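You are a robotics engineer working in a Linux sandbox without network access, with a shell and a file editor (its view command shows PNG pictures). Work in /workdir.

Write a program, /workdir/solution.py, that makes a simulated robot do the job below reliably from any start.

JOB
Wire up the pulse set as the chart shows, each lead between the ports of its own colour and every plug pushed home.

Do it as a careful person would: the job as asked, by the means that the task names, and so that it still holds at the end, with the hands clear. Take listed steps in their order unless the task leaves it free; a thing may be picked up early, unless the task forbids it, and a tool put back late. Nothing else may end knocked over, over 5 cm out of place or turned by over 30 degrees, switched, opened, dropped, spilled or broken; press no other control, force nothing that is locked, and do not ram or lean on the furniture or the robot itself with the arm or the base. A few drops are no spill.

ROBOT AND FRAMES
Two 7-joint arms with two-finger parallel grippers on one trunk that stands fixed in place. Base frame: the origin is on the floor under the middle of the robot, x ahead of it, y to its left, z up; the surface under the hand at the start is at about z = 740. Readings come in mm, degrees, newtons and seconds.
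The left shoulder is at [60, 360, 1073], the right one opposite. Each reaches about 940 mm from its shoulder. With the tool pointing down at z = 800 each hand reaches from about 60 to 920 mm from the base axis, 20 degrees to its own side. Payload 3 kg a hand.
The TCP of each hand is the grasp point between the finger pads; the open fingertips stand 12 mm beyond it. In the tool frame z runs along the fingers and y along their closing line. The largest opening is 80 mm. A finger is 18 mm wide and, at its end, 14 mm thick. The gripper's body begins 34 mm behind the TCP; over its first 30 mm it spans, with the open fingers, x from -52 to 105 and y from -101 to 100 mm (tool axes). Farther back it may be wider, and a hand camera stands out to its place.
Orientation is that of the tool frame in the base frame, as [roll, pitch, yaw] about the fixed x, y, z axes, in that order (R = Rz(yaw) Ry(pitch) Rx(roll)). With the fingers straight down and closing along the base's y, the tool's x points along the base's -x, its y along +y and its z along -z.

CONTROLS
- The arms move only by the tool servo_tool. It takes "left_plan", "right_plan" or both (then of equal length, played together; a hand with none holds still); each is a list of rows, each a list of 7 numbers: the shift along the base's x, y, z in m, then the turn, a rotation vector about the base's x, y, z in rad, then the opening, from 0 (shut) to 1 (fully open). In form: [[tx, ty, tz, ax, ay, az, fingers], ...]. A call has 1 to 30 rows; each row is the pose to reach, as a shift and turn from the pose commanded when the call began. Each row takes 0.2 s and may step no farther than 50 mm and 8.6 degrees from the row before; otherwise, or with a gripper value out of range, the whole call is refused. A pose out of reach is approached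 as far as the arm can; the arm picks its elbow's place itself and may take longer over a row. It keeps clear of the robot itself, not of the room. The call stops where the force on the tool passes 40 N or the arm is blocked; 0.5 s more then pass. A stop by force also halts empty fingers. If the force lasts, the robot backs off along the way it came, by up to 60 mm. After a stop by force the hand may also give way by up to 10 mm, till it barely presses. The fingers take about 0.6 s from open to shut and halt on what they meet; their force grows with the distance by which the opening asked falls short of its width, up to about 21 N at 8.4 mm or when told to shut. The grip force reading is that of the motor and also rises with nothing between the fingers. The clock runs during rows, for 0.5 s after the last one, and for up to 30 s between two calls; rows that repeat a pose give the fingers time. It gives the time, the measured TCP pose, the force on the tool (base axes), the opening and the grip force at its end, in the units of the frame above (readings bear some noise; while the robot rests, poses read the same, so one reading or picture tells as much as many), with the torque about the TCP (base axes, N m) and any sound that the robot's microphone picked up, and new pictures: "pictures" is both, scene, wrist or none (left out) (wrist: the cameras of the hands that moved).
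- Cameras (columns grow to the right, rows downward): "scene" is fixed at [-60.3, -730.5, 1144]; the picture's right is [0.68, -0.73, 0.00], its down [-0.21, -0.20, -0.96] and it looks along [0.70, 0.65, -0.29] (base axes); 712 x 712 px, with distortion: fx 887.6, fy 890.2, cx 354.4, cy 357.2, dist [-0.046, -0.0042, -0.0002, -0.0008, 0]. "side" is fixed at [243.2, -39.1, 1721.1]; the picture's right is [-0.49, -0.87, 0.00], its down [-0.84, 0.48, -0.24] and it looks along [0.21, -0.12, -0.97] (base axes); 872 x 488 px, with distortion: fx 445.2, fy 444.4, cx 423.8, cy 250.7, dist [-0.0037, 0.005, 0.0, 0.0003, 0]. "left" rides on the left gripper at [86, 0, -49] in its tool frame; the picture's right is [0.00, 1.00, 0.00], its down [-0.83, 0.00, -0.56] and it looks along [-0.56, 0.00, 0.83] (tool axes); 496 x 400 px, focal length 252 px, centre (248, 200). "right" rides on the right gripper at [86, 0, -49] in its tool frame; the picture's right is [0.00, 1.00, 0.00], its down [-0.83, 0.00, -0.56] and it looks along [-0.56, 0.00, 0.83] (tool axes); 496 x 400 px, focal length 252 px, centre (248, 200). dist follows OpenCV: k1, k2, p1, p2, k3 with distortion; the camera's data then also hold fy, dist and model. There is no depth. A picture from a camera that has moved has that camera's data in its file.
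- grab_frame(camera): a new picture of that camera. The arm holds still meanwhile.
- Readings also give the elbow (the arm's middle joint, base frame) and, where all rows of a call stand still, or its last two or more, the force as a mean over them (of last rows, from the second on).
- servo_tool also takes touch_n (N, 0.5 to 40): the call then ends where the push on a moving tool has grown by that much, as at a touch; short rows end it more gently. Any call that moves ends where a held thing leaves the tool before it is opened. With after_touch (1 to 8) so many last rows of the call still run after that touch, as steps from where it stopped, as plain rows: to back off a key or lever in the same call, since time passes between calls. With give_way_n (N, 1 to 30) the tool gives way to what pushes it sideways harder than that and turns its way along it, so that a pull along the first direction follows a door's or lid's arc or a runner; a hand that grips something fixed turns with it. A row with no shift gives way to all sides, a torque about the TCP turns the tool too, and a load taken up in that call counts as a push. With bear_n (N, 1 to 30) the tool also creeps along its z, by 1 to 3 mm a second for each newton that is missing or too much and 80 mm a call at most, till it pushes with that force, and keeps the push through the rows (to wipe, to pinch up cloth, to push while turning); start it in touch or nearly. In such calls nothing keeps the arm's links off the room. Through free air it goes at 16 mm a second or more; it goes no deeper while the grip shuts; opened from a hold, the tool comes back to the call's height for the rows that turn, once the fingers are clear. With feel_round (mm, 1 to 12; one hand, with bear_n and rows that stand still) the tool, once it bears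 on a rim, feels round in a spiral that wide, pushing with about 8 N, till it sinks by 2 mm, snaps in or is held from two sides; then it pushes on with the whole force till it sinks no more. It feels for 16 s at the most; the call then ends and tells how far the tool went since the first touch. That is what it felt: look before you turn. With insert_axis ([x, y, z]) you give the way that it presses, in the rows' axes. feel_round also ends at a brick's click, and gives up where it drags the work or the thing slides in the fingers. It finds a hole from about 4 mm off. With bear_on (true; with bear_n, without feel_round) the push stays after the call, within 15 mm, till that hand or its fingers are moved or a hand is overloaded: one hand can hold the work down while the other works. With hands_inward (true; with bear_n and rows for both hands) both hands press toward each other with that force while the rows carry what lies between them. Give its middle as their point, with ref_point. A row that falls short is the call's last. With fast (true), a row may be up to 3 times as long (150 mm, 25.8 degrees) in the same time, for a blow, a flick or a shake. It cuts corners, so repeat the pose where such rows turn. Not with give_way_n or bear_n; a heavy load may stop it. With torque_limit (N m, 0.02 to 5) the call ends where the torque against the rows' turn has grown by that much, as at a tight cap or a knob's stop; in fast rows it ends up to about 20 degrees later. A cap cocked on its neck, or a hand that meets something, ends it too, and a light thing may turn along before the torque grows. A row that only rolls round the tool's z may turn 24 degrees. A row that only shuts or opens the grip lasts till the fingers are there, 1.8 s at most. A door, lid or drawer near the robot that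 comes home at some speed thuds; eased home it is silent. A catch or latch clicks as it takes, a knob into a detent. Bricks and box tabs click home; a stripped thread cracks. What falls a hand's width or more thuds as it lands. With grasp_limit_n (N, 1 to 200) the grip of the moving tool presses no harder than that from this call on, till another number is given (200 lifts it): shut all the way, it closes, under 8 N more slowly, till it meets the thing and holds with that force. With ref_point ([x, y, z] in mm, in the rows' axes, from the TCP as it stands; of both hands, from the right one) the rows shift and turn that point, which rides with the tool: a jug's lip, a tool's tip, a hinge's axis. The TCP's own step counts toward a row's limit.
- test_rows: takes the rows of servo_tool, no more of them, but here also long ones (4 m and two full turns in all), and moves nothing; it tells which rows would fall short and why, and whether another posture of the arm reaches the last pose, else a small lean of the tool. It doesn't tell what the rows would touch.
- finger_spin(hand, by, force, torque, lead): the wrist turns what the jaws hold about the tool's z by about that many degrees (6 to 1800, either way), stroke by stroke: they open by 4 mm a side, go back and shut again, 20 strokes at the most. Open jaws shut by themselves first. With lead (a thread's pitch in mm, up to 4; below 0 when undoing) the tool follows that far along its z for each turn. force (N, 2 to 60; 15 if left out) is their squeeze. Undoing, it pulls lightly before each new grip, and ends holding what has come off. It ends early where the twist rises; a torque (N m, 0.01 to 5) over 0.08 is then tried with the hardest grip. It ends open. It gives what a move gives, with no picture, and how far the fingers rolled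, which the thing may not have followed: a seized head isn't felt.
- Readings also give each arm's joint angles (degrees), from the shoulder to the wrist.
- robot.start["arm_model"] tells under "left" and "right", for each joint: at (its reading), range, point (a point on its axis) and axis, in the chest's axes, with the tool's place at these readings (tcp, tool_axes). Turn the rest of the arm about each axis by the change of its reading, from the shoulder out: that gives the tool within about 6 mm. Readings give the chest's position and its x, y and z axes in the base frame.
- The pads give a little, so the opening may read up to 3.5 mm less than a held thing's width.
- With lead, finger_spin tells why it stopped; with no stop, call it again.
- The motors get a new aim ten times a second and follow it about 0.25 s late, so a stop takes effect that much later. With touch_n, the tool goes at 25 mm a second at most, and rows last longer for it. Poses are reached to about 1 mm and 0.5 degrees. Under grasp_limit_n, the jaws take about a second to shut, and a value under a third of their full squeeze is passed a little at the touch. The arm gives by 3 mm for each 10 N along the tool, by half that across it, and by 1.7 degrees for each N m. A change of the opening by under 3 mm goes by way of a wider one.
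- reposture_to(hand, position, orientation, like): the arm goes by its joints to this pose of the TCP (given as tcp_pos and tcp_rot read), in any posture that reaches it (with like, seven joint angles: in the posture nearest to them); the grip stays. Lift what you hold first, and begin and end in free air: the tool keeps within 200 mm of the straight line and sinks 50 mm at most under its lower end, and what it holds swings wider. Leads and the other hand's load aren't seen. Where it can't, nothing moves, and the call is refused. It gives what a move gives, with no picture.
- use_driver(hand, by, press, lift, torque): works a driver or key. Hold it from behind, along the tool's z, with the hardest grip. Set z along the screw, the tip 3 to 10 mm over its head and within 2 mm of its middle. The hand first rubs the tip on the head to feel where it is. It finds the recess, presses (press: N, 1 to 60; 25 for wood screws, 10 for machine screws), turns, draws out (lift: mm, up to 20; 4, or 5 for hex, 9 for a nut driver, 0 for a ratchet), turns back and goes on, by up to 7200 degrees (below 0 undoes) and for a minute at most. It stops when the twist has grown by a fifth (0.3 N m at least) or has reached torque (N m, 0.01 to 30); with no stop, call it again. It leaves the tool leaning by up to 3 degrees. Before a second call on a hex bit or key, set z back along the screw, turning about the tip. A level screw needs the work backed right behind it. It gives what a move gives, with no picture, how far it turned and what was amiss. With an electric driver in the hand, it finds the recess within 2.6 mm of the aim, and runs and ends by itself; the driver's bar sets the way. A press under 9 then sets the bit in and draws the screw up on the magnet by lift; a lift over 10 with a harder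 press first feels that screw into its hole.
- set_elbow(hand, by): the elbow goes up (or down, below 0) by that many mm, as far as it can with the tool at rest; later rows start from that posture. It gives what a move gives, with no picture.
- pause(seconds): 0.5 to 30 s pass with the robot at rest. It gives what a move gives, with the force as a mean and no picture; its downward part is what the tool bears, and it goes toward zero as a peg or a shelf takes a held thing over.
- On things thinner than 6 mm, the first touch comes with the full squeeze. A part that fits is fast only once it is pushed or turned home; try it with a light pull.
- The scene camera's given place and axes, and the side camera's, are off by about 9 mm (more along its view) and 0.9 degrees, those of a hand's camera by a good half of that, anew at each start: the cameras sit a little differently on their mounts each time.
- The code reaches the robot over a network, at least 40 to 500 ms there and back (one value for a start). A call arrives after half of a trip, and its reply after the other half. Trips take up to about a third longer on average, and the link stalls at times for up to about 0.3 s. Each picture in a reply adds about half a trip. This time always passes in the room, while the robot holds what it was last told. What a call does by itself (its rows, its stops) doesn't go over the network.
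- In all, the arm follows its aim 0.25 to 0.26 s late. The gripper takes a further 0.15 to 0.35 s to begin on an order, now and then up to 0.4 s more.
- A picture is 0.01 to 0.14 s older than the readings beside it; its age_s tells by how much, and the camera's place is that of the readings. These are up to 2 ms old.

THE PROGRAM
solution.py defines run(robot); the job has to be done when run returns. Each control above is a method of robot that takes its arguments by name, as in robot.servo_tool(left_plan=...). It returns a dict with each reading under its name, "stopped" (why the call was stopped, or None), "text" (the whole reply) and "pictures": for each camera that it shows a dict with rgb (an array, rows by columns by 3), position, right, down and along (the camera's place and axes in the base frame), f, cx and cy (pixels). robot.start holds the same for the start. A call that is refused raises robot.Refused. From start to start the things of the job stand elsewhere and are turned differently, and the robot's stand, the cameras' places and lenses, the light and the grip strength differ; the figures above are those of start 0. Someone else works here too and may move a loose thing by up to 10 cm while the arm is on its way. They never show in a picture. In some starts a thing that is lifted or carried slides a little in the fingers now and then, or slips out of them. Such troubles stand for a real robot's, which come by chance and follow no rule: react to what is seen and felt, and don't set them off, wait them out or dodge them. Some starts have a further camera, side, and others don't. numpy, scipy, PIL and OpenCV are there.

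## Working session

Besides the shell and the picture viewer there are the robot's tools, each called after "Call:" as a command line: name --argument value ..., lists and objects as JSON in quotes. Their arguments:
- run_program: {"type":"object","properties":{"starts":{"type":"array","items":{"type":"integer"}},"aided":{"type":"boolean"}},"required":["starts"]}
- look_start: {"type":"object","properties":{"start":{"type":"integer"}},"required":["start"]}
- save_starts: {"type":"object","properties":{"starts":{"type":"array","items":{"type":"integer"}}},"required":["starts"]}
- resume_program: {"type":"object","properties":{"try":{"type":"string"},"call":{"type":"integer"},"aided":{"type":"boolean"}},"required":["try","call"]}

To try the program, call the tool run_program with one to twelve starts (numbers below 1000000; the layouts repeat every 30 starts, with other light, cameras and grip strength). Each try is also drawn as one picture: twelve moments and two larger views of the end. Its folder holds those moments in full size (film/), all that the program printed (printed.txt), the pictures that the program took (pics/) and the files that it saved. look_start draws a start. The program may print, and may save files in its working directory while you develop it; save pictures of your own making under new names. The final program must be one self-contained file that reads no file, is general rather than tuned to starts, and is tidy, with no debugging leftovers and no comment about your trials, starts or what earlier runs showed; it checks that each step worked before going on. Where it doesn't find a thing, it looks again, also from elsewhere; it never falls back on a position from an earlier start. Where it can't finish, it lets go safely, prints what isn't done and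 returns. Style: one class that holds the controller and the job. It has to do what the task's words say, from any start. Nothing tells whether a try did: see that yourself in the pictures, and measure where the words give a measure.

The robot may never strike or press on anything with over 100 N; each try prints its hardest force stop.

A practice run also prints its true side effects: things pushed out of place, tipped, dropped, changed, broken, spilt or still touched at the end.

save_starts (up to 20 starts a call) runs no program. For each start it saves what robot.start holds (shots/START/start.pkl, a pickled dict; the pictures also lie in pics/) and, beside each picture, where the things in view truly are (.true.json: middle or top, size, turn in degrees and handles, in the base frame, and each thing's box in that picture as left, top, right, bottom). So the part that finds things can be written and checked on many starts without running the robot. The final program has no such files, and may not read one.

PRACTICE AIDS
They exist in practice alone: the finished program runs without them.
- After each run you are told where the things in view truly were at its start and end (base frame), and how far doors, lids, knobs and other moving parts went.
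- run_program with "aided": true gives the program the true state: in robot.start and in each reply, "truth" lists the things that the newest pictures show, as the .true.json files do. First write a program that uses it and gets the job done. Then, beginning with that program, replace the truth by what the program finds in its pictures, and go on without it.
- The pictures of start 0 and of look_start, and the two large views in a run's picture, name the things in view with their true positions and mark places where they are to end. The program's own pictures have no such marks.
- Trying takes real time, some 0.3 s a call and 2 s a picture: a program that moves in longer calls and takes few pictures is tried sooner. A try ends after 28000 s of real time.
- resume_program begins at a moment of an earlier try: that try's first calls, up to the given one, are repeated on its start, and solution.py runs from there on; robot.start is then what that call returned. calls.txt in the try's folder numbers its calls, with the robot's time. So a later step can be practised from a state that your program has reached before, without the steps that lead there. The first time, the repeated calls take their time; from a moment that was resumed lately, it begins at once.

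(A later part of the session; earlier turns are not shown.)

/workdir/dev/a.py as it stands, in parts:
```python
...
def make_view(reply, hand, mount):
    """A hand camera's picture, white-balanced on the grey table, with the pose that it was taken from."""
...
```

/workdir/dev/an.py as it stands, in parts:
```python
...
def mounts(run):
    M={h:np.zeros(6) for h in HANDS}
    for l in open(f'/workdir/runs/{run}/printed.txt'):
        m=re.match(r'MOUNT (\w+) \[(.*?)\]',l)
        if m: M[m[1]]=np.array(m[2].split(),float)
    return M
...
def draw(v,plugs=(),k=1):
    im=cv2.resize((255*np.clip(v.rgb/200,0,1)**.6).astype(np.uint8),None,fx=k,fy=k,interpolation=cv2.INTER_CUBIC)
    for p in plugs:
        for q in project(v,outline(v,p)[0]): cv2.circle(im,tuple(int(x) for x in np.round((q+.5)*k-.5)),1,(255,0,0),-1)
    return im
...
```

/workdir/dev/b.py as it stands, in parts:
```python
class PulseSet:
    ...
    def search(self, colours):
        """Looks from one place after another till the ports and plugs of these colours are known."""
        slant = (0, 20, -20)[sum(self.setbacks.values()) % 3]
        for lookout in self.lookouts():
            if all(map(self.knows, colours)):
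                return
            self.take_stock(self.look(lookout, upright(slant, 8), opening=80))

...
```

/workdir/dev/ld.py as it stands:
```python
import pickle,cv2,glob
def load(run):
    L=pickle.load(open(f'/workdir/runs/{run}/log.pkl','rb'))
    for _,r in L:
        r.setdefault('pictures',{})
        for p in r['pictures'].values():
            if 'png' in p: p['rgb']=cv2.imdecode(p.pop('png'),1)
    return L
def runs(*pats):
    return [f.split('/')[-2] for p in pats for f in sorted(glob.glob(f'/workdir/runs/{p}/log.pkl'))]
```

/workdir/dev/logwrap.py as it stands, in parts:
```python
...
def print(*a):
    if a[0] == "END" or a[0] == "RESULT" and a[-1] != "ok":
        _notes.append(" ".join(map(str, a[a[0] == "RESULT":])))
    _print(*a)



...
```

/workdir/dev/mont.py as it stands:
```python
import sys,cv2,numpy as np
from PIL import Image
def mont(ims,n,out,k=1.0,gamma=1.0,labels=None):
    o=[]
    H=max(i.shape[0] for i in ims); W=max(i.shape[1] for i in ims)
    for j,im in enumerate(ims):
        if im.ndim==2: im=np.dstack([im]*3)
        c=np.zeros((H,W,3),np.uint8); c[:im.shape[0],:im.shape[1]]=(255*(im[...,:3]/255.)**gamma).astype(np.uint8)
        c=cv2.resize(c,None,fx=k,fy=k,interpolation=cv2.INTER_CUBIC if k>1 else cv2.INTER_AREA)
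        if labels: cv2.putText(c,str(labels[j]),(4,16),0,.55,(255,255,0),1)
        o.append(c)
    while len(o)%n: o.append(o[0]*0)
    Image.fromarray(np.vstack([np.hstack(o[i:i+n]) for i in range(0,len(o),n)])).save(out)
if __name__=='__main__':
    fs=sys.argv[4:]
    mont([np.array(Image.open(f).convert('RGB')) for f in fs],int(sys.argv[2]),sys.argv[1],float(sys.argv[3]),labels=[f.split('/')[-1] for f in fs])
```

```bash
cd /workdir; grep -v '^STOCK' runs/031_start2026/printed.txt | awk '/CONNECT \(.black., .controller/{f=1} f{print} /RESULT/{f=0}' | cut -c1-150; echo ------; grep -v '^STOCK' runs/031_start131/printed.txt | awk '/CONNECT \(.green., .controller/{f=1} f{print} /RESULT/{f=0}' | cut -c1-150
```

```text
CONNECT ('black', 'controller') left [575. 137. 746.] 19 [684. 106. 766.] -7
   #207 sight_plug>look>move 534.6 l [555.2, 179.1, 821.4] [-179.9, 0.1, -160.3] F [-0.07, 0.47, 0.2] o 23.8 {'pictures': 'wrist'}
   #208 sight_plug>look>move 538.0 l [610.6, 88.5, 818.4] [179.7, -0.2, -158.6] F [0.49, -0.21, 0.23] o 23.8 {'pictures': 'wrist'}
   #209 connect>pick>move 541.7 l [599.0, 136.7, 820.5] [-179.8, 3.8, -156.5] F [0.4, -0.1, 0.6] o 23.8 
   #210 pick>look>move 544.0 l [604.4, 134.7, 790.6] [-179.8, 3.8, -156.6] F [0.22, -0.18, -0.13] o 23.8 {'pictures': 'wrist', 'touch_n': 4}
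PLUG [599.3 134.4 746.5] 22.6 0.55 0.56 0.59 dz 0.3 pitch -0.6
   #211 pick>pinch>move 547.1 l [602.3, 136.2, 762.3] [179.9, 4.1, -157.6] F [-0.4, 0.6, 0.0] o 23.8 {'touch_n': 4}
   #212 pick>pinch>move 548.7 l [602.0, 135.3, 756.5] [179.9, 4.1, -157.6] F [0.1, 0.3, -0.6] o 23.8 {'touch_n': 4}
   #213 pick>pinch>move 550.0 l [602.0, 135.3, 756.5] [179.9, 4.1, -157.1] F [0.05, -0.11, -0.14] o 11.9 
   #214 pick>look>move 551.2 l [602.0, 135.3, 756.5] [179.9, 4.1, -157.1] F [-0.01, -0.3, -0.02] o 11.9 {'pictures': 'wrist'}
HELD [3.53 0.   9.77] [2.92 0.21 9.82] 0.35
   #215 pick>rise>move 553.0 l [603.3, 136.2, 820.1] [179.9, 4.1, -157.1] F [0.1, 0.7, -0.5] o 11.9 
   #216 sight_port>look>move 555.2 l [653.0, 148.7, 819.6] [-179.7, -0.1, 172.2] F [0.19, -0.06, -0.4] o 11.9 {'pictures': 'wrist'}
   #217 plug_in>line_up>move 558.0 l [636.6, 110.6, 820.4] [-180.0, 4.1, 172.8] F [-0.2, 0.0, -0.2] o 11.9 
   #218 line_up>look>move 560.8 l [637.3, 111.4, 776.0] [-180.0, 4.1, 172.8] F [0.06, -0.01, 0.22] o 11.9 {'pictures': 'wrist', 'touch_n': 4}
RING [0.1 0.5 0. ] (array([0.32, 0.49, 0.  ]), -7.1, 0.96)
   #219 line_up>look>move 562.4 l [647.4, 110.3, 775.9] [-180.0, 4.1, 173.3] F [0.0, -0.15, -0.17] o 11.9 {'pictures': 'wrist', 'touch_n': 4}
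RING [0.1 0.5 0. ] (array([0.84, 0.49, 0.  ]), 4.9, 0.69)
   #220 plug_in>line_up>move 564.5 l [655.7, 100.7, 776.0] [-180.0, 3.8, -175.1] F [0.5, -0.4, -0.1] o 11.9 
GAP [-10.24  -1.57  -0.07]
   #221 plug_in>line_up>move 565.6 l [658.6, 102.5, 776.9] [180.0, 3.8, -175.2] F [0.0, -0.3, 0.1] o 11.9 
GAP [-7.2  -0.07  0.83]
   #222 plug_in>line_up>move 566.8 l [661.7, 102.5, 775.2] [-180.0, 4.2, -175.2] F [-0.6, 0.1, -0.3] o 11.9 
GAP [-4.04 -0.33 -0.72]
   #223 plug_in>line_up>move 567.7 l [662.3, 103.4, 776.4] [180.0, 4.2, -175.1] F [0.6, 0.4, -0.4] o 11.9 
GAP [-3.36  0.55  0.48]
   #224 plug_in>line_up>move 568.7 l [662.9, 102.7, 776.1] [180.0, 3.8, -174.8] F [0.1, 0.4, -0.2] o 11.9 
GAP [-2.9  -0.08  0.03]
   #225 plug_in>push_home>move 570.8 l [667.4, 102.4, 776.1] [180.0, 3.7, -174.9] F [-6.1, -1.6, 3.6] o 11.9 
ENTER [ 1.54 -0.8  -0.01]
   #226 plug_in>push_home>move 573.6 l [671.0, 103.1, 776.6] [-179.9, 2.7, -175.4] F [-6.96, -0.89, 3.49] o 11.9 {'bear_n': 4.0}
PUSH 4.0 [ 5.01 -0.63  0.09] sunk -0.7 dipped 1.3 
   #227 plug_in>push_home>move 576.3 l [675.1, 104.2, 776.6] [180.0, 2.8, -175.2] F [-6.74, 1.82, 5.92] o 11.9 {'bear_n': 6.0}
PUSH 6.0 [9.21 0.21 0.13] sunk -0.7 dipped 1.5 
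   #228 plug_in>push_home>move 579.1 l [678.4, 104.5, 776.5] [-180.0, 2.3, -175.4] F [-7.97, 1.34, 6.88] o 11.9 {'bear_n': 7.5}
PUSH 7.5 [12.43  0.15 -0.17] sunk -0.6 dipped 1.6 
   #229 plug_in>push_home>move 581.8 l [681.3, 104.6, 776.6] [-180.0, 2.3, -175.4] F [-8.79, 0.94, 8.24] o 11.9 {'bear_n': 8.5}
PUSH 8.5 [15.33 -0.   -0.07] sunk -0.7 dipped 2.0 
   #230 plug_in>push_home>move 584.6 l [685.9, 104.8, 776.0] [-179.9, 2.2, -175.4] F [-9.71, 2.01, 9.44] o 11.9 {'bear_n': 9.5}
PUSH 9.5 [19.91 -0.22 -0.71] sunk -0.1 dipped 2.1 
   #231 plug_in>push_home>move 587.3 l [689.3, 104.9, 776.2] [-179.9, 1.3, -175.7] F [-10.94, 2.14, 10.33] o 11.9 {'bear_n': 10.5}
PUSH 10.5 [23.14 -0.53 -0.86] sunk -0.3 dipped 3.5 
   #232 plug_in>push_home>move 590.1 l [691.9, 104.6, 776.4] [-180.0, 0.6, -175.7] F [-13.26, 1.62, 12.12] o 11.9 {'bear_n': 11.5}
PUSH 11.5 [25.56 -1.03 -0.93] sunk -0.6 dipped 4.3 
   #233 plug_in>push_home>move 592.9 l [695.8, 104.8, 776.9] [-179.8, 0.0, -175.8] F [-13.81, 2.5, 12.25] o 11.9 {'bear_n': 12.5}
PUSH 12.5 [29.35 -1.24 -0.66] sunk -1.1 dipped 4.7 
black lead, controller end: the plug did not click
RESULT ('black', 'controller') the plug did not click
CONNECT ('black', 'controller') left [607.  98. 746.] 5 [714. 108. 766.] -14
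   #242 sight_plug>look>move 619.5 l [597.9, 142.6, 820.1] [-179.9, -0.1, -175.5] F [0.11, -0.07, -0.23] o 24.1 {'pictures': 'wrist'}
   #243 pick>look>move 623.5 l [608.2, 97.8, 818.9] [-180.0, 3.8, -174.5] F [0.45, -0.49, 0.33] o 24.1 {'pictures': 'wrist'}
   #244 tow>look>move 625.0 l [579.3, 95.8, 840.1] [179.9, 4.3, -174.9] F [-0.54, -0.41, 0.15] o 24.1 {'pictures': 'wrist'}
   #245 pick>tow>move 626.5 l [596.3, 97.8, 820.6] [-179.7, 4.0, -175.0] F [-0.8, 0.6, -0.7] o 20.1 
   #246 tow>pinch>move 631.4 l [598.7, 98.2, 761.4] [179.8, 3.9, -174.7] F [0.3, 0.3, 0.0] o 20.1 {'touch_n': 4}
   #247 tow>pinch>move 633.5 l [596.9, 97.5, 756.5] [179.8, 3.9, -174.7] F [0.7, -0.2, 1.3] o 20.1 {'touch_n': 4}
        ! ["stopped in row 7 (left hand): the force on the tool changed by as much as was asked; the commanded pose now lies on the row's line, as far
   #248 tow>pinch>move 634.9 l [597.0, 97.5, 756.7] [179.9, 3.9, -174.7] F [0.86, 0.27, 0.59] o 12.0 
   #249 pick>tow>move 636.2 l [597.0, 97.5, 756.7] [179.9, 3.9, -174.7] F [0.59, -0.04, 0.53] o 12.0 
TOW [597.  97. 746.] 5 16.1 True 12.0
   #250 pick>tow>move 639.6 l [548.8, 109.3, 758.7] [179.8, 3.9, -174.7] F [1.4, 0.5, -0.2] o 12.0 {'touch_n': 2}
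   #251 tow>let_go>move 640.9 l [548.8, 109.4, 758.7] [179.8, 3.9, -174.7] F [0.04, 0.09, -0.05] o 23.8 
   #252 let_go>rise>move 643.5 l [549.1, 109.0, 889.9] [179.8, 3.9, -174.7] F [0.5, 0.3, 0.1] o 23.8 
black lead, controller end: the plug was hemmed in
RESULT ('black', 'controller') the plug was hemmed in
CONNECT ('black', 'controller') left [561. 110. 746.] 6 [714. 107. 766.] -15
   #256 sight_plug>look>move 657.7 l [551.6, 154.2, 820.6] [-179.9, 0.2, -173.8] F [-0.15, -0.07, -0.47] o 23.6 {'pictures': 'wrist'}
   #257 connect>pick>move 661.4 l [562.6, 109.2, 819.3] [179.9, 3.9, -174.6] F [-0.4, -0.4, 1.2] o 23.6 
   #258 pick>look>move 663.8 l [565.1, 110.3, 789.0] [179.9, 3.9, -174.6] F [0.05, 0.08, -0.11] o 23.6 {'pictures': 'wrist', 'touch_n': 4}
PLUG [562.3 110.5 746.5] 5.4 0.64 0.68 0.68 dz 2.4 pitch 0.1
   #259 pick>pinch>move 666.7 l [564.6, 110.4, 762.4] [179.9, 3.9, -174.6] F [0.3, -0.4, 0.2] o 23.6 {'touch_n': 4}
   #260 pick>pinch>move 668.2 l [565.9, 110.9, 757.7] [179.9, 3.9, -174.6] F [-0.3, -0.2, -0.5] o 23.6 {'touch_n': 4}
   #261 pick>pinch>move 669.6 l [566.6, 110.2, 757.5] [-179.8, 4.2, -174.6] F [-0.09, -0.08, -0.2] o 11.8 
   #262 pick>look>move 670.7 l [566.6, 110.2, 757.5] [-179.8, 4.2, -174.6] F [0.21, -0.25, -0.01] o 11.8 {'pictures': 'wrist'}
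HELD [ 5.03  0.   10.66] [ 3.99  0.17 10.73] 0.45
   #263 pick>rise>move 672.6 l [566.5, 110.9, 820.2] [-180.0, 4.0, -174.6] F [0.4, 0.4, -0.7] o 11.8 
   #264 sight_port>look>move 674.7 l [669.0, 77.5, 819.6] [-179.9, 0.2, 165.8] F [0.26, -0.11, -0.34] o 11.8 {'pictures': 'wrist'}
   #265 sight_port>look>move 678.5 l [690.6, 155.1, 820.1] [180.0, -0.3, 165.4] F [0.03, 0.16, 0.24] o 11.8 {'pictures': 'wrist'}
   #266 sight_port>look>move 682.3 l [633.7, 70.5, 875.6] [-180.0, -0.1, 165.4] F [0.0, -0.27, 0.07] o 11.8 {'pictures': 'wrist'}
   #267 plug_in>line_up>move 685.6 l [667.4, 121.6, 818.7] [179.9, 4.4, 164.9] F [-0.5, 0.9, -0.1] o 11.8 
   #268 line_up>look>move 688.4 l [665.8, 121.1, 777.3] [-179.9, 3.6, 164.4] F [0.11, -0.26, 0.03] o 11.8 {'pictures': 'wrist', 'touch_n': 4}
RING [-0.7  0.2  0. ] (array([-0.28,  0.02,  0.  ]), -15.2, 1.0)
   #269 line_up>look>move 690.0 l [677.7, 116.9, 777.3] [-179.7, 4.1, 164.9] F [0.2, -0.24, -0.46] o 11.8 {'pictures': 'wrist', 'touch_n': 4}
RING [ 2.  -1.1  0. ] (array([ 1.55, -0.45,  0.  ]), -15.2, 0.65)
   #270 plug_in>line_up>move 691.7 l [683.1, 115.4, 777.9] [179.8, 4.4, 164.9] F [-0.1, 0.3, 0.8] o 11.8 
GAP [-11.89   0.02   1.07]
   #271 plug_in>line_up>move 693.0 l [688.5, 114.6, 776.2] [-179.9, 3.7, 164.9] F [0.7, 0.4, -0.3] o 11.8 
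GAP [-6.61  0.6  -0.9 ]
   #272 plug_in>line_up>move 694.2 l [690.3, 112.8, 777.7] [179.6, 3.9, 164.4] F [0.1, 0.8, -0.6] o 11.8 
GAP [-4.36 -0.74  0.68]
   #273 plug_in>line_up>move 695.1 l [691.5, 113.8, 776.6] [-179.7, 4.2, 165.0] F [0.6, 1.1, -0.2] o 11.8 
GAP [-3.41  0.61 -0.31]
   #274 plug_in>line_up>move 696.1 l [693.1, 112.9, 777.2] [-179.9, 3.7, 164.9] F [0.1, 0.3, 0.2] o 11.8 
GAP [-1.72  0.17  0.1 ]
   #275 plug_in>push_home>move 698.0 l [698.0, 111.2, 775.2] [179.8, 4.0, 164.9] F [-1.7, 0.8, -3.4] o 11.8 
ENTER [ 3.51 -0.13 -1.78]
   #276 plug_in>push_home>move 700.8 l [701.4, 110.3, 776.2] [180.0, 0.5, 164.8] F [-5.66, 2.19, 4.26] o 11.8 {'bear_n': 4.0}
PUSH 4.0 [ 6.32 -0.18 -2.09] sunk 0.6 dipped 4.0 
   #277 plug_in>push_home>move 703.5 l [704.7, 109.8, 776.5] [179.7, -1.3, 165.0] F [-7.01, 2.55, 5.96] o 11.8 {'bear_n': 6.0}
PUSH 6.0 [ 9.23  0.33 -2.45] sunk 0.1 dipped 6.0 
   #278 plug_in>push_home>move 706.3 l [707.1, 109.2, 776.6] [179.8, -1.1, 164.7] F [-10.17, 4.54, 7.67] o 11.8 {'bear_n': 7.5}
PUSH 7.5 [11.75  0.25 -2.27] sunk 0.1 dipped 6.0 
   #279 plug_in>push_home>move 709.0 l [711.3, 107.6, 776.1] [179.8, -0.8, 164.5] F [-8.86, 2.99, 8.64] o 11.8 {'bear_n': 8.5}
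PUSH 8.5 [16.29 -0.26 -2.67] sunk 0.6 dipped 6.0 
   #280 plug_in>push_home>move 711.8 l [713.6, 106.7, 776.2] [179.9, -1.2, 164.3] F [-12.06, 4.17, 9.37] o 11.8 {'bear_n': 9.5}
PUSH 9.5 [18.66 -0.62 -2.71] sunk 0.4 dipped 6.0 
   #281 plug_in>push_home>move 714.6 l [718.2, 105.4, 776.5] [-180.0, -1.0, 164.2] F [-11.54, 4.34, 10.56] o 11.8 {'bear_n': 10.5}
PUSH 10.5 [23.48 -0.73 -2.34] sunk 0.2 dipped 6.0 
   #282 plug_in>push_home>move 717.4 l [720.9, 104.5, 776.4] [-179.9, -1.0, 164.2] F [-11.96, 4.36, 11.71] o 11.8 {'bear_n': 11.5}
PUSH 11.5 [26.33 -0.91 -2.44] sunk 0.3 dipped 6.0 
   #283 plug_in>push_home>move 720.2 l [724.9, 103.4, 776.6] [-180.0, -1.0, 164.2] F [-13.61, 4.17, 12.11] o 11.8 {'bear_n': 12.5}
PUSH 12.5 [30.47 -0.91 -2.24] sunk 0.1 dipped 6.0 
black lead, controller end: the plug did not click
RESULT ('black', 'controller') the plug did not click
CONNECT ('black', 'controller') left [605. 114. 746.] -1 [731. 102. 766.] -16
   #298 sight_plug>look>move 754.5 l [600.2, 159.6, 819.1] [-179.7, -0.2, 179.4] F [0.7, 0.07, -0.46] o 23.2 {'pictures': 'wrist'}
   #299 connect>pick>move 757.9 l [606.1, 111.4, 820.7] [179.7, 4.1, 176.3] F [-0.2, -0.5, 0.2] o 23.2 
   #300 pick>look>move 760.2 l [608.8, 113.0, 789.9] [179.7, 4.1, 176.3] F [0.13, -0.08, 0.26] o 23.2 {'pictures': 'wrist', 'touch_n': 4}
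PLUG [605.5 112.7 746.5] -3.4 0.61 0.61 0.59 dz -0.5 pitch -0.1
   #301 pick>pinch>move 763.1 l [608.7, 113.6, 762.5] [-179.8, 3.8, 176.3] F [0.3, 0.6, 0.2] o 23.2 {'touch_n': 4}
   #302 pick>pinch>move 764.7 l [608.8, 112.0, 757.1] [179.8, 4.1, 176.9] F [-0.4, -0.7, 0.3] o 23.2 {'touch_n': 4}
   #303 pick>pinch>move 766.0 l [608.8, 112.0, 757.1] [179.8, 4.1, 176.9] F [-0.12, 0.14, 0.05] o 12.2 
   #304 pick>look>move 767.2 l [608.8, 112.0, 757.1] [179.8, 4.1, 176.9] F [-0.15, -0.21, 0.14] o 12.2 {'pictures': 'wrist'}
HELD [ 4.13  0.   10.33] [ 4.11  0.2  10.33] 0.44
   #305 pick>rise>move 769.0 l [608.6, 111.8, 820.6] [179.8, 4.1, 176.9] F [-0.1, 0.5, 0.0] o 12.2 
   #306 sight_port>look>move 770.9 l [685.5, 74.7, 818.1] [-179.7, 0.2, 163.9] F [0.16, -0.36, 0.07] o 12.2 {'pictures': 'wrist'}
   #307 sight_port>look>move 774.1 l [706.9, 150.4, 819.7] [179.8, -0.1, 163.8] F [-0.03, 0.3, -0.01] o 12.2 {'pictures': 'wrist'}
   #308 plug_in>line_up>move 776.9 l [684.3, 113.3, 820.8] [-179.8, 4.0, 164.4] F [-0.4, 0.0, 0.1] o 12.2 
   #309 line_up>look>move 779.6 l [683.8, 114.7, 777.5] [179.9, 4.0, 164.8] F [-0.33, -0.01, -0.28] o 12.2 {'pictures': 'wrist', 'touch_n': 4}
RING [0. 0. 0.] (array([ 0.4 , -0.08,  0.  ]), -15.3, 0.92)
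   #310 line_up>look>move 781.2 l [693.8, 112.0, 777.1] [179.9, 4.0, 164.8] F [0.09, -0.02, -0.33] o 12.2 {'pictures': 'wrist', 'touch_n': 4}
RING [1.6 0.1 0. ] (array([1.14, 0.3 , 0.  ]), -15.2, 0.67)
   #311 plug_in>line_up>move 782.9 l [701.0, 111.0, 776.2] [179.9, 4.0, 164.8] F [-0.7, 0.7, -0.6] o 12.2 
GAP [-11.28   1.04  -0.4 ]
   #312 plug_in>line_up>move 784.2 l [705.2, 107.8, 775.9] [179.9, 4.0, 164.8] F [0.2, 0.2, -0.2] o 12.2 
GAP [-6.39 -0.95 -0.7 ]
   #313 plug_in>line_up>move 785.4 l [707.9, 108.6, 776.9] [-179.6, 3.8, 164.8] F [-0.7, 0.0, -0.8] o 12.2 
GAP [-4.03  0.42  0.23]
   #314 plug_in>line_up>move 786.3 l [709.0, 107.8, 775.8] [179.9, 4.0, 164.8] F [0.0, 0.1, -0.1] o 12.2 
GAP [-2.72  0.04 -0.8 ]
   #315 plug_in>line_up>move 787.3 l [708.9, 107.8, 777.1] [179.9, 4.0, 164.8] F [0.4, -0.1, 0.0] o 12.2 
GAP [-2.82  0.02  0.5 ]
   #316 plug_in>line_up>move 788.2 l [708.9, 107.8, 777.0] [179.9, 4.0, 164.8] F [-0.3, 0.1, 0.0] o 12.2 
GAP [-2.82  0.02  0.4 ]
   #317 plug_in>push_home>move 790.4 l [713.2, 106.1, 776.4] [-180.0, 4.3, 164.9] F [-3.3, 3.8, 2.2] o 12.2 
ENTER [ 1.83 -0.48 -0.08]
   #318 plug_in>push_home>move 792.9 l [716.8, 105.2, 777.2] [-179.7, 2.3, 165.1] F [-5.4, 3.66, 3.9] o 12.2 {'bear_n': 4.0}
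PUSH 4.0 [ 5.16 -0.4  -0.03] sunk -0.7 dipped 1.9 
   #319 plug_in>push_home>move 795.5 l [720.4, 104.4, 777.0] [-179.7, 2.3, 165.1] F [-5.57, 3.81, 5.65] o 12.2 {'bear_n': 6.0}
        ! ['heard: snap']
PUSH 6.0 [ 8.84 -0.22 -0.23] sunk -0.5 dipped 2.0 SNAP
   #320 plug_in>push_home>move 798.0 l [722.9, 103.6, 777.0] [-179.8, 2.4, 165.1] F [-7.04, 4.75, 6.21] o 12.2 {'bear_n': 7.0}
   #321 connect>plug_in>move 799.4 l [722.9, 103.6, 777.0] [-179.7, 2.4, 165.0] F [-0.5, 1.9, 2.2] o 12.2 
   #322 plug_in>let_go>move 800.8 l [722.2, 103.4, 776.3] [-179.7, 2.4, 165.0] F [0.54, -0.15, 0.67] o 24.2 
   #323 let_go>rise>move 803.1 l [721.0, 103.2, 890.4] [-179.7, 2.4, 165.0] F [0.9, 0.6, -0.6] o 24.2 
RESULT ('black', 'controller') ok
------
CONNECT ('green', 'controller') right [ 576. -136.  746.] 9 [ 677. -134.  766.] 5
   #127 sight_plug>look>move 418.8 r [564.8, -94.2, 820.0] [-179.9, 0.1, -171.3] F [0.54, 0.62, -0.15] o 24.0 {'pictures': 'wrist'}
   #128 connect>pick>move 421.0 r [574.6, -136.6, 820.2] [179.8, 4.1, -171.2] F [0.7, -0.6, -0.3] o 24.0 
   #129 pick>look>move 423.8 r [578.2, -135.3, 787.5] [179.9, 4.1, -171.2] F [0.24, 0.01, -0.11] o 24.0 {'pictures': 'wrist', 'touch_n': 4}
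PLUG [ 575.2 -136.2  746.5] 8.5 0.73 0.73 0.73 dz -0.2 pitch 0.3
   #130 pick>pinch>move 427.2 r [580.0, -135.9, 761.5] [179.9, 4.1, -171.7] F [0.2, 0.9, 0.8] o 24.0 {'touch_n': 4}
   #131 pick>pinch>move 429.1 r [578.5, -135.1, 757.9] [180.0, 3.6, -171.7] F [-0.6, 0.1, 0.2] o 24.0 {'touch_n': 4}
   #132 pick>pinch>move 431.0 r [578.5, -135.1, 757.9] [180.0, 3.6, -171.7] F [0.11, -0.45, 0.06] o 11.9 
   #133 pick>look>move 432.5 r [578.5, -135.1, 757.9] [180.0, 3.6, -171.7] F [0.02, 0.04, 0.35] o 11.9 {'pictures': 'wrist'}
HELD [ 4.17 -0.   11.16] [ 2.95 -0.08 11.25] 0.72
   #134 pick>rise>move 434.9 r [577.8, -134.1, 820.3] [180.0, 3.6, -171.7] F [-0.5, -0.1, -0.1] o 11.9 
   #135 sight_port>look>move 437.0 r [637.7, -97.5, 820.0] [-179.7, 0.3, -174.3] F [0.38, 0.26, 0.14] o 11.9 {'pictures': 'wrist'}
   #136 plug_in>line_up>move 440.2 r [624.2, -140.2, 818.6] [179.8, 3.8, -174.3] F [0.0, 0.3, -1.0] o 11.9 
   #137 line_up>look>move 443.4 r [620.0, -139.6, 777.6] [179.7, 4.1, -174.2] F [0.29, 0.12, -0.08] o 11.9 {'pictures': 'wrist', 'touch_n': 4}
RING [2.2 0.2 0. ] (array([1.08, 0.28, 0.  ]), 5.6, 0.9)
   #138 line_up>look>move 445.5 r [634.5, -138.9, 778.4] [-179.8, 4.3, -174.2] F [-0.01, 0.07, -0.24] o 11.9 {'pictures': 'wrist', 'touch_n': 4}
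RING [ 1.5 -0.4  0. ] (array([ 0.91, -0.43,  0.  ]), -3.5, 0.67)
   #139 plug_in>line_up>move 447.9 r [640.7, -131.1, 777.1] [-179.8, 3.8, 176.6] F [0.0, 0.2, -0.2] o 11.9 
GAP [-11.37   0.68  -0.42]
   #140 plug_in>line_up>move 449.6 r [646.2, -133.0, 777.1] [179.8, 3.6, 176.1] F [-0.8, -0.6, -0.7] o 11.9 
GAP [-5.81 -1.02 -0.51]
   #141 plug_in>line_up>move 451.0 r [646.7, -131.4, 777.2] [-180.0, 4.3, 176.6] F [0.7, -0.1, 0.2] o 11.9 
GAP [-5.27  0.79 -0.08]
   #142 plug_in>line_up>move 452.5 r [649.3, -133.1, 778.2] [-180.0, 4.3, 176.6] F [0.8, 0.6, -0.2] o 11.9 
GAP [-2.57 -0.75  0.92]
   #143 plug_in>line_up>move 453.8 r [649.2, -131.4, 777.1] [-179.7, 3.8, 176.6] F [0.6, -0.5, 0.2] o 11.9 
GAP [-2.87  0.88 -0.42]
   #144 plug_in>line_up>move 455.1 r [650.5, -132.5, 777.4] [179.8, 3.6, 176.6] F [0.6, 0.5, 0.0] o 11.9 
GAP [-1.55 -0.03 -0.21]
   #145 plug_in>push_home>move 457.2 r [653.7, -132.0, 776.6] [180.0, 4.2, 176.2] F [-2.6, 1.1, 1.0] o 11.9 
ENTER [ 1.73  0.43 -0.73]
   #146 plug_in>push_home>move 460.4 r [657.4, -132.1, 778.0] [179.9, 1.3, 176.5] F [-4.95, -0.63, 4.11] o 11.9 {'bear_n': 4.0}
PUSH 4.0 [ 4.83  0.72 -0.68] sunk -0.7 dipped 3.2 
   #147 plug_in>push_home>move 463.5 r [659.1, -132.5, 778.1] [179.9, 1.0, 176.7] F [-9.66, -0.29, 4.81] o 11.9 {'bear_n': 6.0}
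PUSH 6.0 [ 6.48  0.52 -0.71] sunk -0.8 dipped 3.3 
   #148 plug_in>push_home>move 466.6 r [662.6, -133.0, 777.2] [-180.0, 1.1, 176.6] F [-11.78, -2.3, 7.06] o 11.9 {'bear_n': 7.5}
PUSH 7.5 [10.03  0.16 -1.57] sunk 0.1 dipped 3.3 
   #149 plug_in>push_home>move 469.7 r [666.3, -133.5, 777.0] [-179.8, -0.7, 176.4] F [-11.97, -2.46, 8.28] o 11.9 {'bear_n': 8.5}
PUSH 8.5 [13.34 -0.25 -2.58] sunk 0.2 dipped 5.0 
   #150 plug_in>push_home>move 472.9 r [670.7, -133.9, 776.8] [-179.9, -1.1, 176.5] F [-8.9, -2.84, 8.98] o 11.9 {'bear_n': 9.5}
PUSH 9.5 [17.66 -0.31 -2.96] sunk 0.4 dipped 6.0 
   #151 plug_in>push_home>move 476.0 r [674.2, -133.6, 775.9] [-179.9, -1.0, 176.7] F [-10.04, -1.96, 10.96] o 11.9 {'bear_n': 10.5}
PUSH 10.5 [21.16  0.29 -3.82] sunk 1.3 dipped 6.0 
   #152 plug_in>push_home>move 479.1 r [677.4, -133.6, 775.1] [179.9, -1.3, 176.6] F [-11.68, -2.17, 11.63] o 11.9 {'bear_n': 11.5}
PUSH 11.5 [24.28  0.49 -4.75] sunk 2.1 dipped 6.0 
   #153 plug_in>push_home>move 482.2 r [679.9, -133.5, 774.0] [179.9, -1.5, 176.8] F [-13.52, -1.13, 12.71] o 11.9 {'bear_n': 12.5}
PUSH 12.5 [26.72  0.83 -5.94] sunk 3.2 dipped 6.0 
green lead, controller end: the plug did not click
RESULT ('green', 'controller') the plug did not click
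CONNECT ('green', 'controller') right [ 558. -125.  746.] 26 [ 689. -136.  766.] 9
   #227 sight_plug>look>move 668.4 r [530.5, -85.8, 822.8] [-179.6, 0.0, -154.2] F [-0.64, -0.25, 0.09] o 24.1 {'pictures': 'wrist'}
   #228 connect>pick>move 670.5 r [560.5, -126.3, 819.7] [179.8, 3.6, -155.0] F [1.0, 0.1, 0.0] o 24.1 
   #229 pick>look>move 673.3 r [559.9, -124.8, 788.2] [179.8, 3.7, -155.0] F [0.09, 0.04, 0.08] o 24.1 {'pictures': 'wrist', 'touch_n': 4}
PLUG [ 558.1 -125.2  746.5] 24.8 0.70 0.70 0.73 dz -0.5 pitch -0.2
   #230 pick>pinch>move 676.6 r [561.5, -123.3, 762.9] [179.9, 4.1, -155.0] F [-0.3, 0.7, 0.3] o 24.1 {'touch_n': 4}
   #231 pick>pinch>move 678.5 r [563.0, -124.8, 756.4] [-179.8, 4.1, -155.4] F [-0.2, 0.2, -0.6] o 24.1 {'touch_n': 4}
   #232 pick>pinch>move 680.2 r [562.9, -124.8, 756.3] [-179.8, 4.0, -155.4] F [-0.26, 0.18, 0.22] o 12.0 
   #233 pick>look>move 681.8 r [562.9, -124.8, 756.3] [-179.8, 4.0, -155.4] F [0.2, 0.01, 0.02] o 12.0 {'pictures': 'wrist'}
HELD [5.26 0.   9.45] [ 4.69 -0.1   9.49] 0.69
   #234 pick>rise>move 684.2 r [561.9, -125.1, 821.3] [-179.8, 4.1, -155.4] F [0.7, -0.1, -0.5] o 12.0 
   #235 sight_port>look>move 686.5 r [647.1, -104.1, 819.4] [179.9, -0.1, -171.1] F [0.13, -0.09, 0.04] o 12.0 {'pictures': 'wrist'}
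   #236 plug_in>line_up>move 689.5 r [640.8, -141.6, 820.4] [-180.0, 3.8, -172.3] F [0.0, -0.1, -0.4] o 12.0 
   #237 line_up>look>move 692.6 r [641.5, -138.8, 775.8] [179.9, 4.2, -172.3] F [0.28, -0.02, -0.39] o 12.0 {'pictures': 'wrist', 'touch_n': 4}
RING [0. 0. 0.] (array([0.23, 0.  , 0.  ]), 7.7, 1.0)
   #238 line_up>look>move 695.0 r [651.7, -140.0, 775.2] [179.9, 4.2, -172.3] F [0.33, -0.09, -0.16] o 12.0 {'pictures': 'wrist', 'touch_n': 4}
RING [0.7 0.1 0. ] (array([0.15, 0.03, 0.  ]), 7.4, 0.81)
   #239 plug_in>line_up>move 697.2 r [657.8, -137.6, 774.9] [180.0, 3.8, -172.3] F [-0.1, -0.4, 0.3] o 12.0 
GAP [-10.8    1.39  -0.98]
   #240 plug_in>line_up>move 698.9 r [662.4, -139.1, 777.4] [-179.5, 3.9, -172.8] F [-0.4, 0.6, -0.2] o 12.0 
GAP [-6.41 -1.01  1.56]
   #241 plug_in>line_up>move 700.4 r [663.5, -138.3, 775.3] [179.9, 4.2, -172.8] F [-0.5, 0.3, -0.3] o 12.0 
GAP [-5.17 -0.24 -0.41]
   #242 plug_in>line_up>move 701.9 r [665.4, -137.7, 776.5] [-180.0, 3.8, -172.3] F [-0.2, 0.1, -0.9] o 12.0 
GAP [-3.28  0.31  0.62]
   #243 plug_in>line_up>move 703.2 r [666.3, -138.0, 775.1] [179.9, 4.3, -172.8] F [0.8, -0.4, -0.6] o 12.0 
GAP [-2.34 -0.3  -0.56]
   #244 plug_in>line_up>move 704.5 r [666.8, -137.9, 776.5] [-180.0, 3.8, -172.8] F [-0.4, -0.4, -0.2] o 12.0 
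GAP [-1.91 -0.28  0.62]
   #245 plug_in>push_home>move 706.9 r [672.2, -137.0, 775.9] [-180.0, 3.8, -172.5] F [-2.9, -1.8, 1.7] o 12.0 
ENTER [3.56 0.04 0.02]
   #246 plug_in>push_home>move 709.8 r [675.6, -136.7, 776.2] [179.9, 2.9, -172.6] F [-3.95, -1.91, 4.38] o 12.0 {'bear_n': 4.0}
PUSH 4.0 [ 6.81 -0.12 -0.07] sunk -0.5 dipped 1.3 
   #247 plug_in>push_home>move 712.8 r [678.5, -136.2, 776.3] [-179.9, 2.6, -172.7] F [-6.43, -2.82, 5.61] o 12.0 {'bear_n': 6.0}
PUSH 6.0 [ 9.7  -0.08 -0.1 ] sunk -0.6 dipped 1.8 
   #248 plug_in>push_home>move 715.7 r [681.6, -136.0, 776.4] [179.9, 2.3, -172.3] F [-6.91, -2.86, 7.49] o 12.0 {'bear_n': 7.5}
        ! ['heard: snap']
PUSH 7.5 [12.74 -0.07 -0.13] sunk -0.7 dipped 2.1 SNAP
   #249 plug_in>push_home>move 718.6 r [684.8, -135.8, 776.2] [179.8, 2.4, -172.2] F [-8.15, -2.89, 8.09] o 12.0 {'bear_n': 8.5}
   #250 connect>plug_in>move 720.3 r [684.8, -135.7, 776.2] [179.9, 2.3, -172.2] F [-1.5, -2.7, 2.7] o 12.0 
   #251 plug_in>let_go>move 722.0 r [685.0, -135.5, 775.2] [180.0, 1.8, -172.2] F [-0.74, -0.82, 0.87] o 24.3 
   #252 let_go>rise>move 724.8 r [683.2, -134.8, 889.3] [180.0, 1.8, -172.3] F [-0.1, -0.3, -0.2] o 24.3 
RESULT ('green', 'controller') ok
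```

```bash
cd /workdir; cat dev/an2.py; cat dev/an4.py; cat dev/summ.py; ls runs/031_start2026
```

```text
from an import *
run=sys.argv[1]; L=load(run); M=mounts(run); a,b=int(sys.argv[2]),int(sys.argv[3]); ims=[];lab=[]
for k in range(a,min(b+1,len(L))):
    tag,r=L[k]
    for h in HANDS:
        if h in r['pictures']:
            print(k,tag.split('>')[-3],[(c[:3],*p.pos.round().astype(int).tolist(),int(p.yaw))+((p.tilt,) if p.tilt!=90 else ()) for c in (sys.argv[4].split(',') if len(sys.argv)>4 else COLOURS) for p in true_plugs(r.get('truth'),c)])
            ims.append(draw(make_view(r,h,M[h]))[:330]); lab.append('%d %s'%(k,tag.split('>')[-3]))
mont(ims,4 if len(ims)>6 else 3,'m.png',.8 if len(ims)>6 else 1,1,lab)
from an import *
import pickle
for run in runs(*sys.argv[2:]):
    L=pickle.load(open(f'/workdir/runs/{run}/log.pkl','rb')); J=jobs(run); rows=[]
    for k,(tag,r) in enumerate(L):
        if 'push_home' in tag or tag.endswith('plug_in>move'):
            name,h=J[k]; yaw=r[h+'_tcp_rot'][2]+180
            if 'push_home' in tag and 'bear_n' not in r['_kw']: p0=np.array(r[h+'_tcp_pos']); y0=yaw; rows=[]
            F=np.array(r.get(h+'_mean force',r[h+'_wrist_force']))@turn(yaw)
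            rows.append('  %d %s d %s F %s M %s rot %s'%(k,r['_kw'].get('bear_n'),((r[h+'_tcp_pos']-p0)@turn(y0)).round(1),F.round(1),(np.array(r[h+'_moment'])@turn(yaw)).round(2),r[h+'_tcp_rot'][1:]))
            if tag.endswith('plug_in>move') and len(rows)>=int(sys.argv[1]): print(run,name,h); print('\n'.join(rows))
from an import *
import pickle,collections
for run in runs(*sys.argv[1:]):
    L=pickle.load(open(f'/workdir/runs/{run}/log.pkl','rb')); first={};last={}; seat={}
    for tag,r in L:
        for t in r.get('truth') or []:
            first.setdefault(t['name'],t); last[t['name']]=t
        for name in PORTS:
            P=true_port(last.values(),name)
            for p in true_plugs(r.get('truth'),name[0]):
                if P and np.linalg.norm(p.pos+15*heading(p.yaw)-P.pos)<8: seat[name]=(-((p.pos-P.pos)@heading(P.yaw))-15,p.tilt-90,wrap(p.yaw-P.yaw))
    S=np.array(list(seat.values())).reshape(-1,3)
    txt=open(f'/workdir/runs/{run}/printed.txt').read()
    mv=[(n.split()[0][:4],int(np.linalg.norm(np.array(last[n]['centre'])-first[n]['centre'])),int(last[n]['yaw']-first[n]['yaw'])) for n in [*BOX.values(),'pulse controller'] if n in first]
    grip=max(r.get(h+'_gripper_force',0) for _,r in L for h in HANDS)
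    print(run,len(S),'short<=%.1f tilt %d..%d yaw<=%d'%(S[:,0].max(),S[:,1].min(),S[:,1].max(),abs(S[:,2]).max()) if len(S) else '','moved',[m for m in mv if m[1]>5 or abs(m[2])>3],'grip %d'%grip,'loads',' '.join(re.findall(r'PUSH (\S+) .*SNAP',txt)))
calls.txt
film
film.png
log.pkl
pics
printed.txt
solution.py
```

```bash
cd /workdir; cat > dev/an9.py <<'EOF'
import re,sys,glob,numpy as np,collections
rows=[]
for f in sorted(sum((glob.glob(f'/workdir/runs/{p}*/printed.txt') for p in sys.argv[1:]),[])):
    txt=open(f).read()
    for blk in txt.split('CONNECT ')[1:]:
        name=re.match(r"\('(\w+)', '(\w+)'\)",blk).groups()
        rings=re.findall(r'RING .*\]\), (-?[\d.]+), ([\d.]+)\)',blk)
        push=re.findall(r'PUSH (\S+) \[\s*(\S+)\s+(\S+)\s+(\S+?)\s*\](.*)',blk)
        if len(rings)<2 or not push: continue
        dz=re.search(r'dz (\S+) pitch (\S+)',blk)
        ent=re.search(r'F \[(.*?)\].*\n(?:.*!.*\n)?ENTER \[\s*(\S+)\s+(\S+)\s+(\S+?)\s*\]',blk)
        snap=[p for p in push if 'SNAP' in p[4]]
        rows.append((f.split('/')[-2],name,float(rings[1][0])-float(rings[0][0]),float(rings[1][1]),float(dz[1]),float(dz[2]),float(snap[0][0]) if snap else None,float(snap[0][1])-(10 if name[0]=='black' else 14) if snap else None,ent[1] if ent else None,ent.groups()[1:] if ent else None))
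print(len(rows))
for r in rows:
    if abs(r[2])>2 or r[6] is None or r[6]>9.6 or abs(r[4])>1.6: print(r)
print(collections.Counter(r[6] for r in rows))
for k in ('controller','box'):
  for c in ('black','blue','orange','green'):
    v=[r[7] for r in rows if r[1]==(c,k) and r[6]]
    print(c,k,len(v),np.percentile(v,[0,50,90,100]).round(1))
EOF
python3 dev/an9.py 025 026 027 028 029 031
```

```text
235
('025_start10', ('black', 'box'), 0.10000000000000053, 0.75, -1.8, 2.0, 6.0, -1.6400000000000006, '-3.43, 1.63, 0.51', ('2.37', '-0.17', '-0.04'))
('025_start10', ('green', 'controller'), 0.19999999999999996, 0.81, -1.4, 0.2, 11.5, 10.559999999999999, '-2.12, -1.06, 0.02', ('3.99', '-0.34', '-0.78'))
('025_start12', ('green', 'controller'), 0.19999999999999973, 0.83, 0.0, -0.4, 10.5, 7.379999999999999, '-0.21, 0.42, -2.15', ('1.63', '0.22', '-0.89'))
('025_start12', ('orange', 'box'), 0.0, 0.96, 2.4, 2.8, 7.5, -2.5199999999999996, '-2.6, -1.37, 0.95', ('2.2', '0.02', '-0.24'))
('025_start12', ('blue', 'controller'), -0.09999999999999964, 0.85, 2.2, 0.1, 7.5, -1.6600000000000001, '-3.0, 1.25, -0.16', ('2.82', '0.2', '-1.29'))
('029_start18', ('green', 'box'), 0.09999999999999964, 0.83, -2.5, 1.0, 8.5, 0.6999999999999993, '-0.4, -0.8, 1.1', ('3.17', '0.23', '-0.28'))
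('029_start28', ('green', 'box'), -0.10000000000000009, 0.92, -2.2, 0.7, 8.5, 1.8599999999999994, '-2.0, 0.7, -2.0', ('3.49', '-0.46', '-0.2'))
('031_start131', ('green', 'controller'), -9.1, 0.67, -0.2, 0.3, None, None, '-2.6, 1.1, 1.0', ('1.73', '0.43', '-0.73'))
('031_start2026', ('black', 'controller'), 12.0, 0.69, 0.3, -0.6, None, None, '-6.1, -1.6, 3.6', ('1.54', '-0.8', '-0.01'))
('031_start2026', ('black', 'controller'), 0.0, 0.65, 2.4, 0.1, None, None, '-1.7, 0.8, -3.4', ('3.51', '-0.13', '-1.78'))
Counter({7.5: 105, 8.5: 61, 6.0: 56, 9.5: 8, None: 3, 11.5: 1, 10.5: 1})
black controller 29 [-2.7 -1.1 -0.4  1.3]
blue controller 29 [-2.8 -1.1  0.6  3.8]
orange controller 29 [-2.7 -1.5  0.2  2.2]
green controller 29 [-1.9  0.   5.4 10.6]
black box 29 [-2.6 -1.4 -1.  -0.6]
blue box 29 [-2.4 -1.   0.7  2.4]
orange box 29 [-2.7 -1.2  0.8  1.4]
green box 29 [-2.5  0.8  2.   4.2]
```

```bash
cd /workdir/dev; cat an.py; export OMP_NUM_THREADS=1; python3 - <<'EOF'
from an import *
ims=[];lab=[]
for run,h,ks in (('031_start2026','left',(214,218,219,262,268,269)),('031_start131','right',(133,137,138))):
    L=load(run); M=mounts(run)
    for k in ks:
        ims.append(draw(make_view(L[k][1],h,M[h]))[60:330,140:360]); lab.append('%s %d'%(run[9:],k))
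mont(ims,3,'m.png',1.6,1,lab)
EOF
```

```text
import sys,re
exec(open('/workdir/dev/a.py').read())
from ld import *
from mont import mont
np.set_printoptions(suppress=True,linewidth=200,legacy='1.25')
BOX={'black':'battery pack','blue':'blue palm pad','orange':'orange palm pad','green':'tone speaker'}
def mounts(run):
    M={h:np.zeros(6) for h in HANDS}
    for l in open(f'/workdir/runs/{run}/printed.txt'):
        m=re.match(r'MOUNT (\w+) \[(.*?)\]',l)
        if m: M[m[1]]=np.array(m[2].split(),float)
    return M
def true_plugs(truth,colour):
    return [SimpleNamespace(colour=colour,pos=np.array(t["centre"])-heading(t["yaw"]+90)*(PIN[colour]/2-6),yaw=wrap(t["yaw"]+90),rot=turn(t['yaw']+90),tilt=t['tilt'],raw=t) for t in truth or [] if t['name']==colour+' plug']
def true_port(truth,name):
    n='pulse controller' if name[1]=='controller' else BOX[name[0]]
    for t in truth or []:
        if t['name']==n:
            yaw=t['yaw']+90; f=np.array(t['centre'])-heading(yaw)*t['size'][1]/2
            if name[1]=='controller': f+=heading(yaw+90)*(69-46*COLOURS.index(name[0]))
            return SimpleNamespace(pos=at_height(f,PORT_Z),yaw=wrap(yaw))
def draw(v,plugs=(),k=1):
    im=cv2.resize((255*np.clip(v.rgb/200,0,1)**.6).astype(np.uint8),None,fx=k,fy=k,interpolation=cv2.INTER_CUBIC)
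    for p in plugs:
        for q in project(v,outline(v,p)[0]): cv2.circle(im,tuple(int(x) for x in np.round((q+.5)*k-.5)),1,(255,0,0),-1)
    return im
def crop(v,pos,plugs=(),k=3,s=45):
    c=np.round(project(v,pos)).astype(int); im=np.pad(draw(v,plugs,k),((s*k,s*k),(s*k,s*k),(0,0)))
    c=np.clip(c,0,[495,399])
    return im[c[1]*k:(c[1]+2*s)*k,c[0]*k:(c[0]+2*s)*k].copy()
def jobs(run):
    """call index -> (name, hand)"""
    out={};cur=None
    for l in open(f'/workdir/runs/{run}/printed.txt'):
        m=re.match(r"CONNECT \('(\w+)', '(\w+)'\) (\w+)",l)
        if m: cur=((m[1],m[2]),m[3])
        m=re.match(r'\s+#(\d+)',l)
        if m: out[int(m[1])]=cur
    return out
```

View /workdir/dev/m.png

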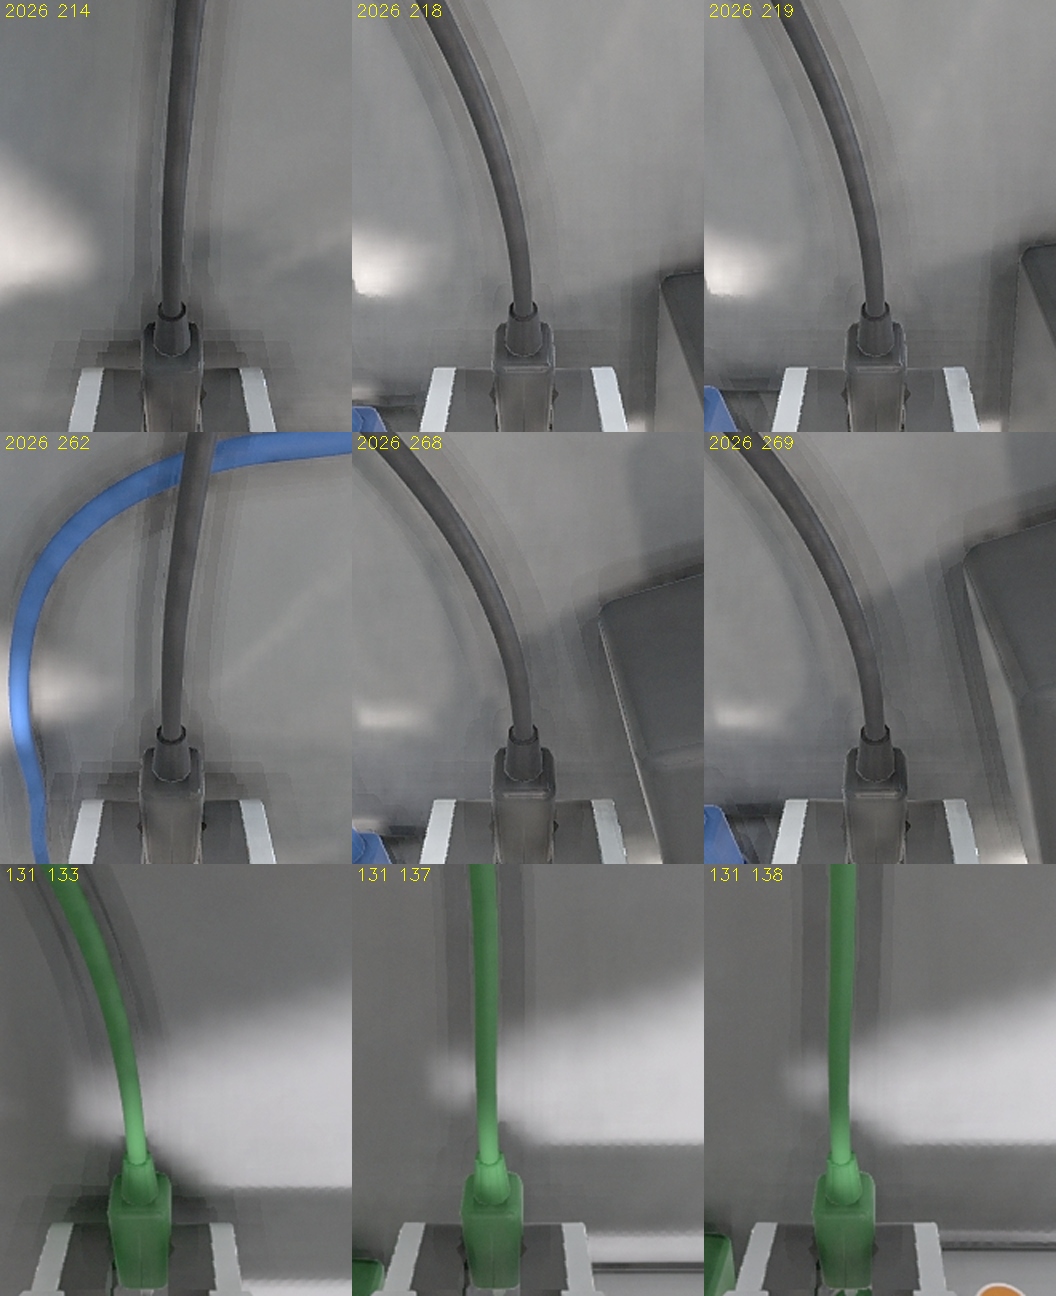

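```bash
cd /workdir/dev; export OMP_NUM_THREADS=1; python3 - <<'EOF'
from an import *
ims=[];lab=[]
for run,h,ks in (('031_start2026','left',(216,218,219,266,268,269)),('031_start131','right',(135,137,138))):
    L=load(run); M=mounts(run)
    for k in ks:
        ims.append(draw(make_view(L[k][1],h,M[h]))); lab.append('%s %d'%(run[9:],k))
mont(ims,3,'m.png',.8,1,lab)
EOF
```

```text
(no output)
```

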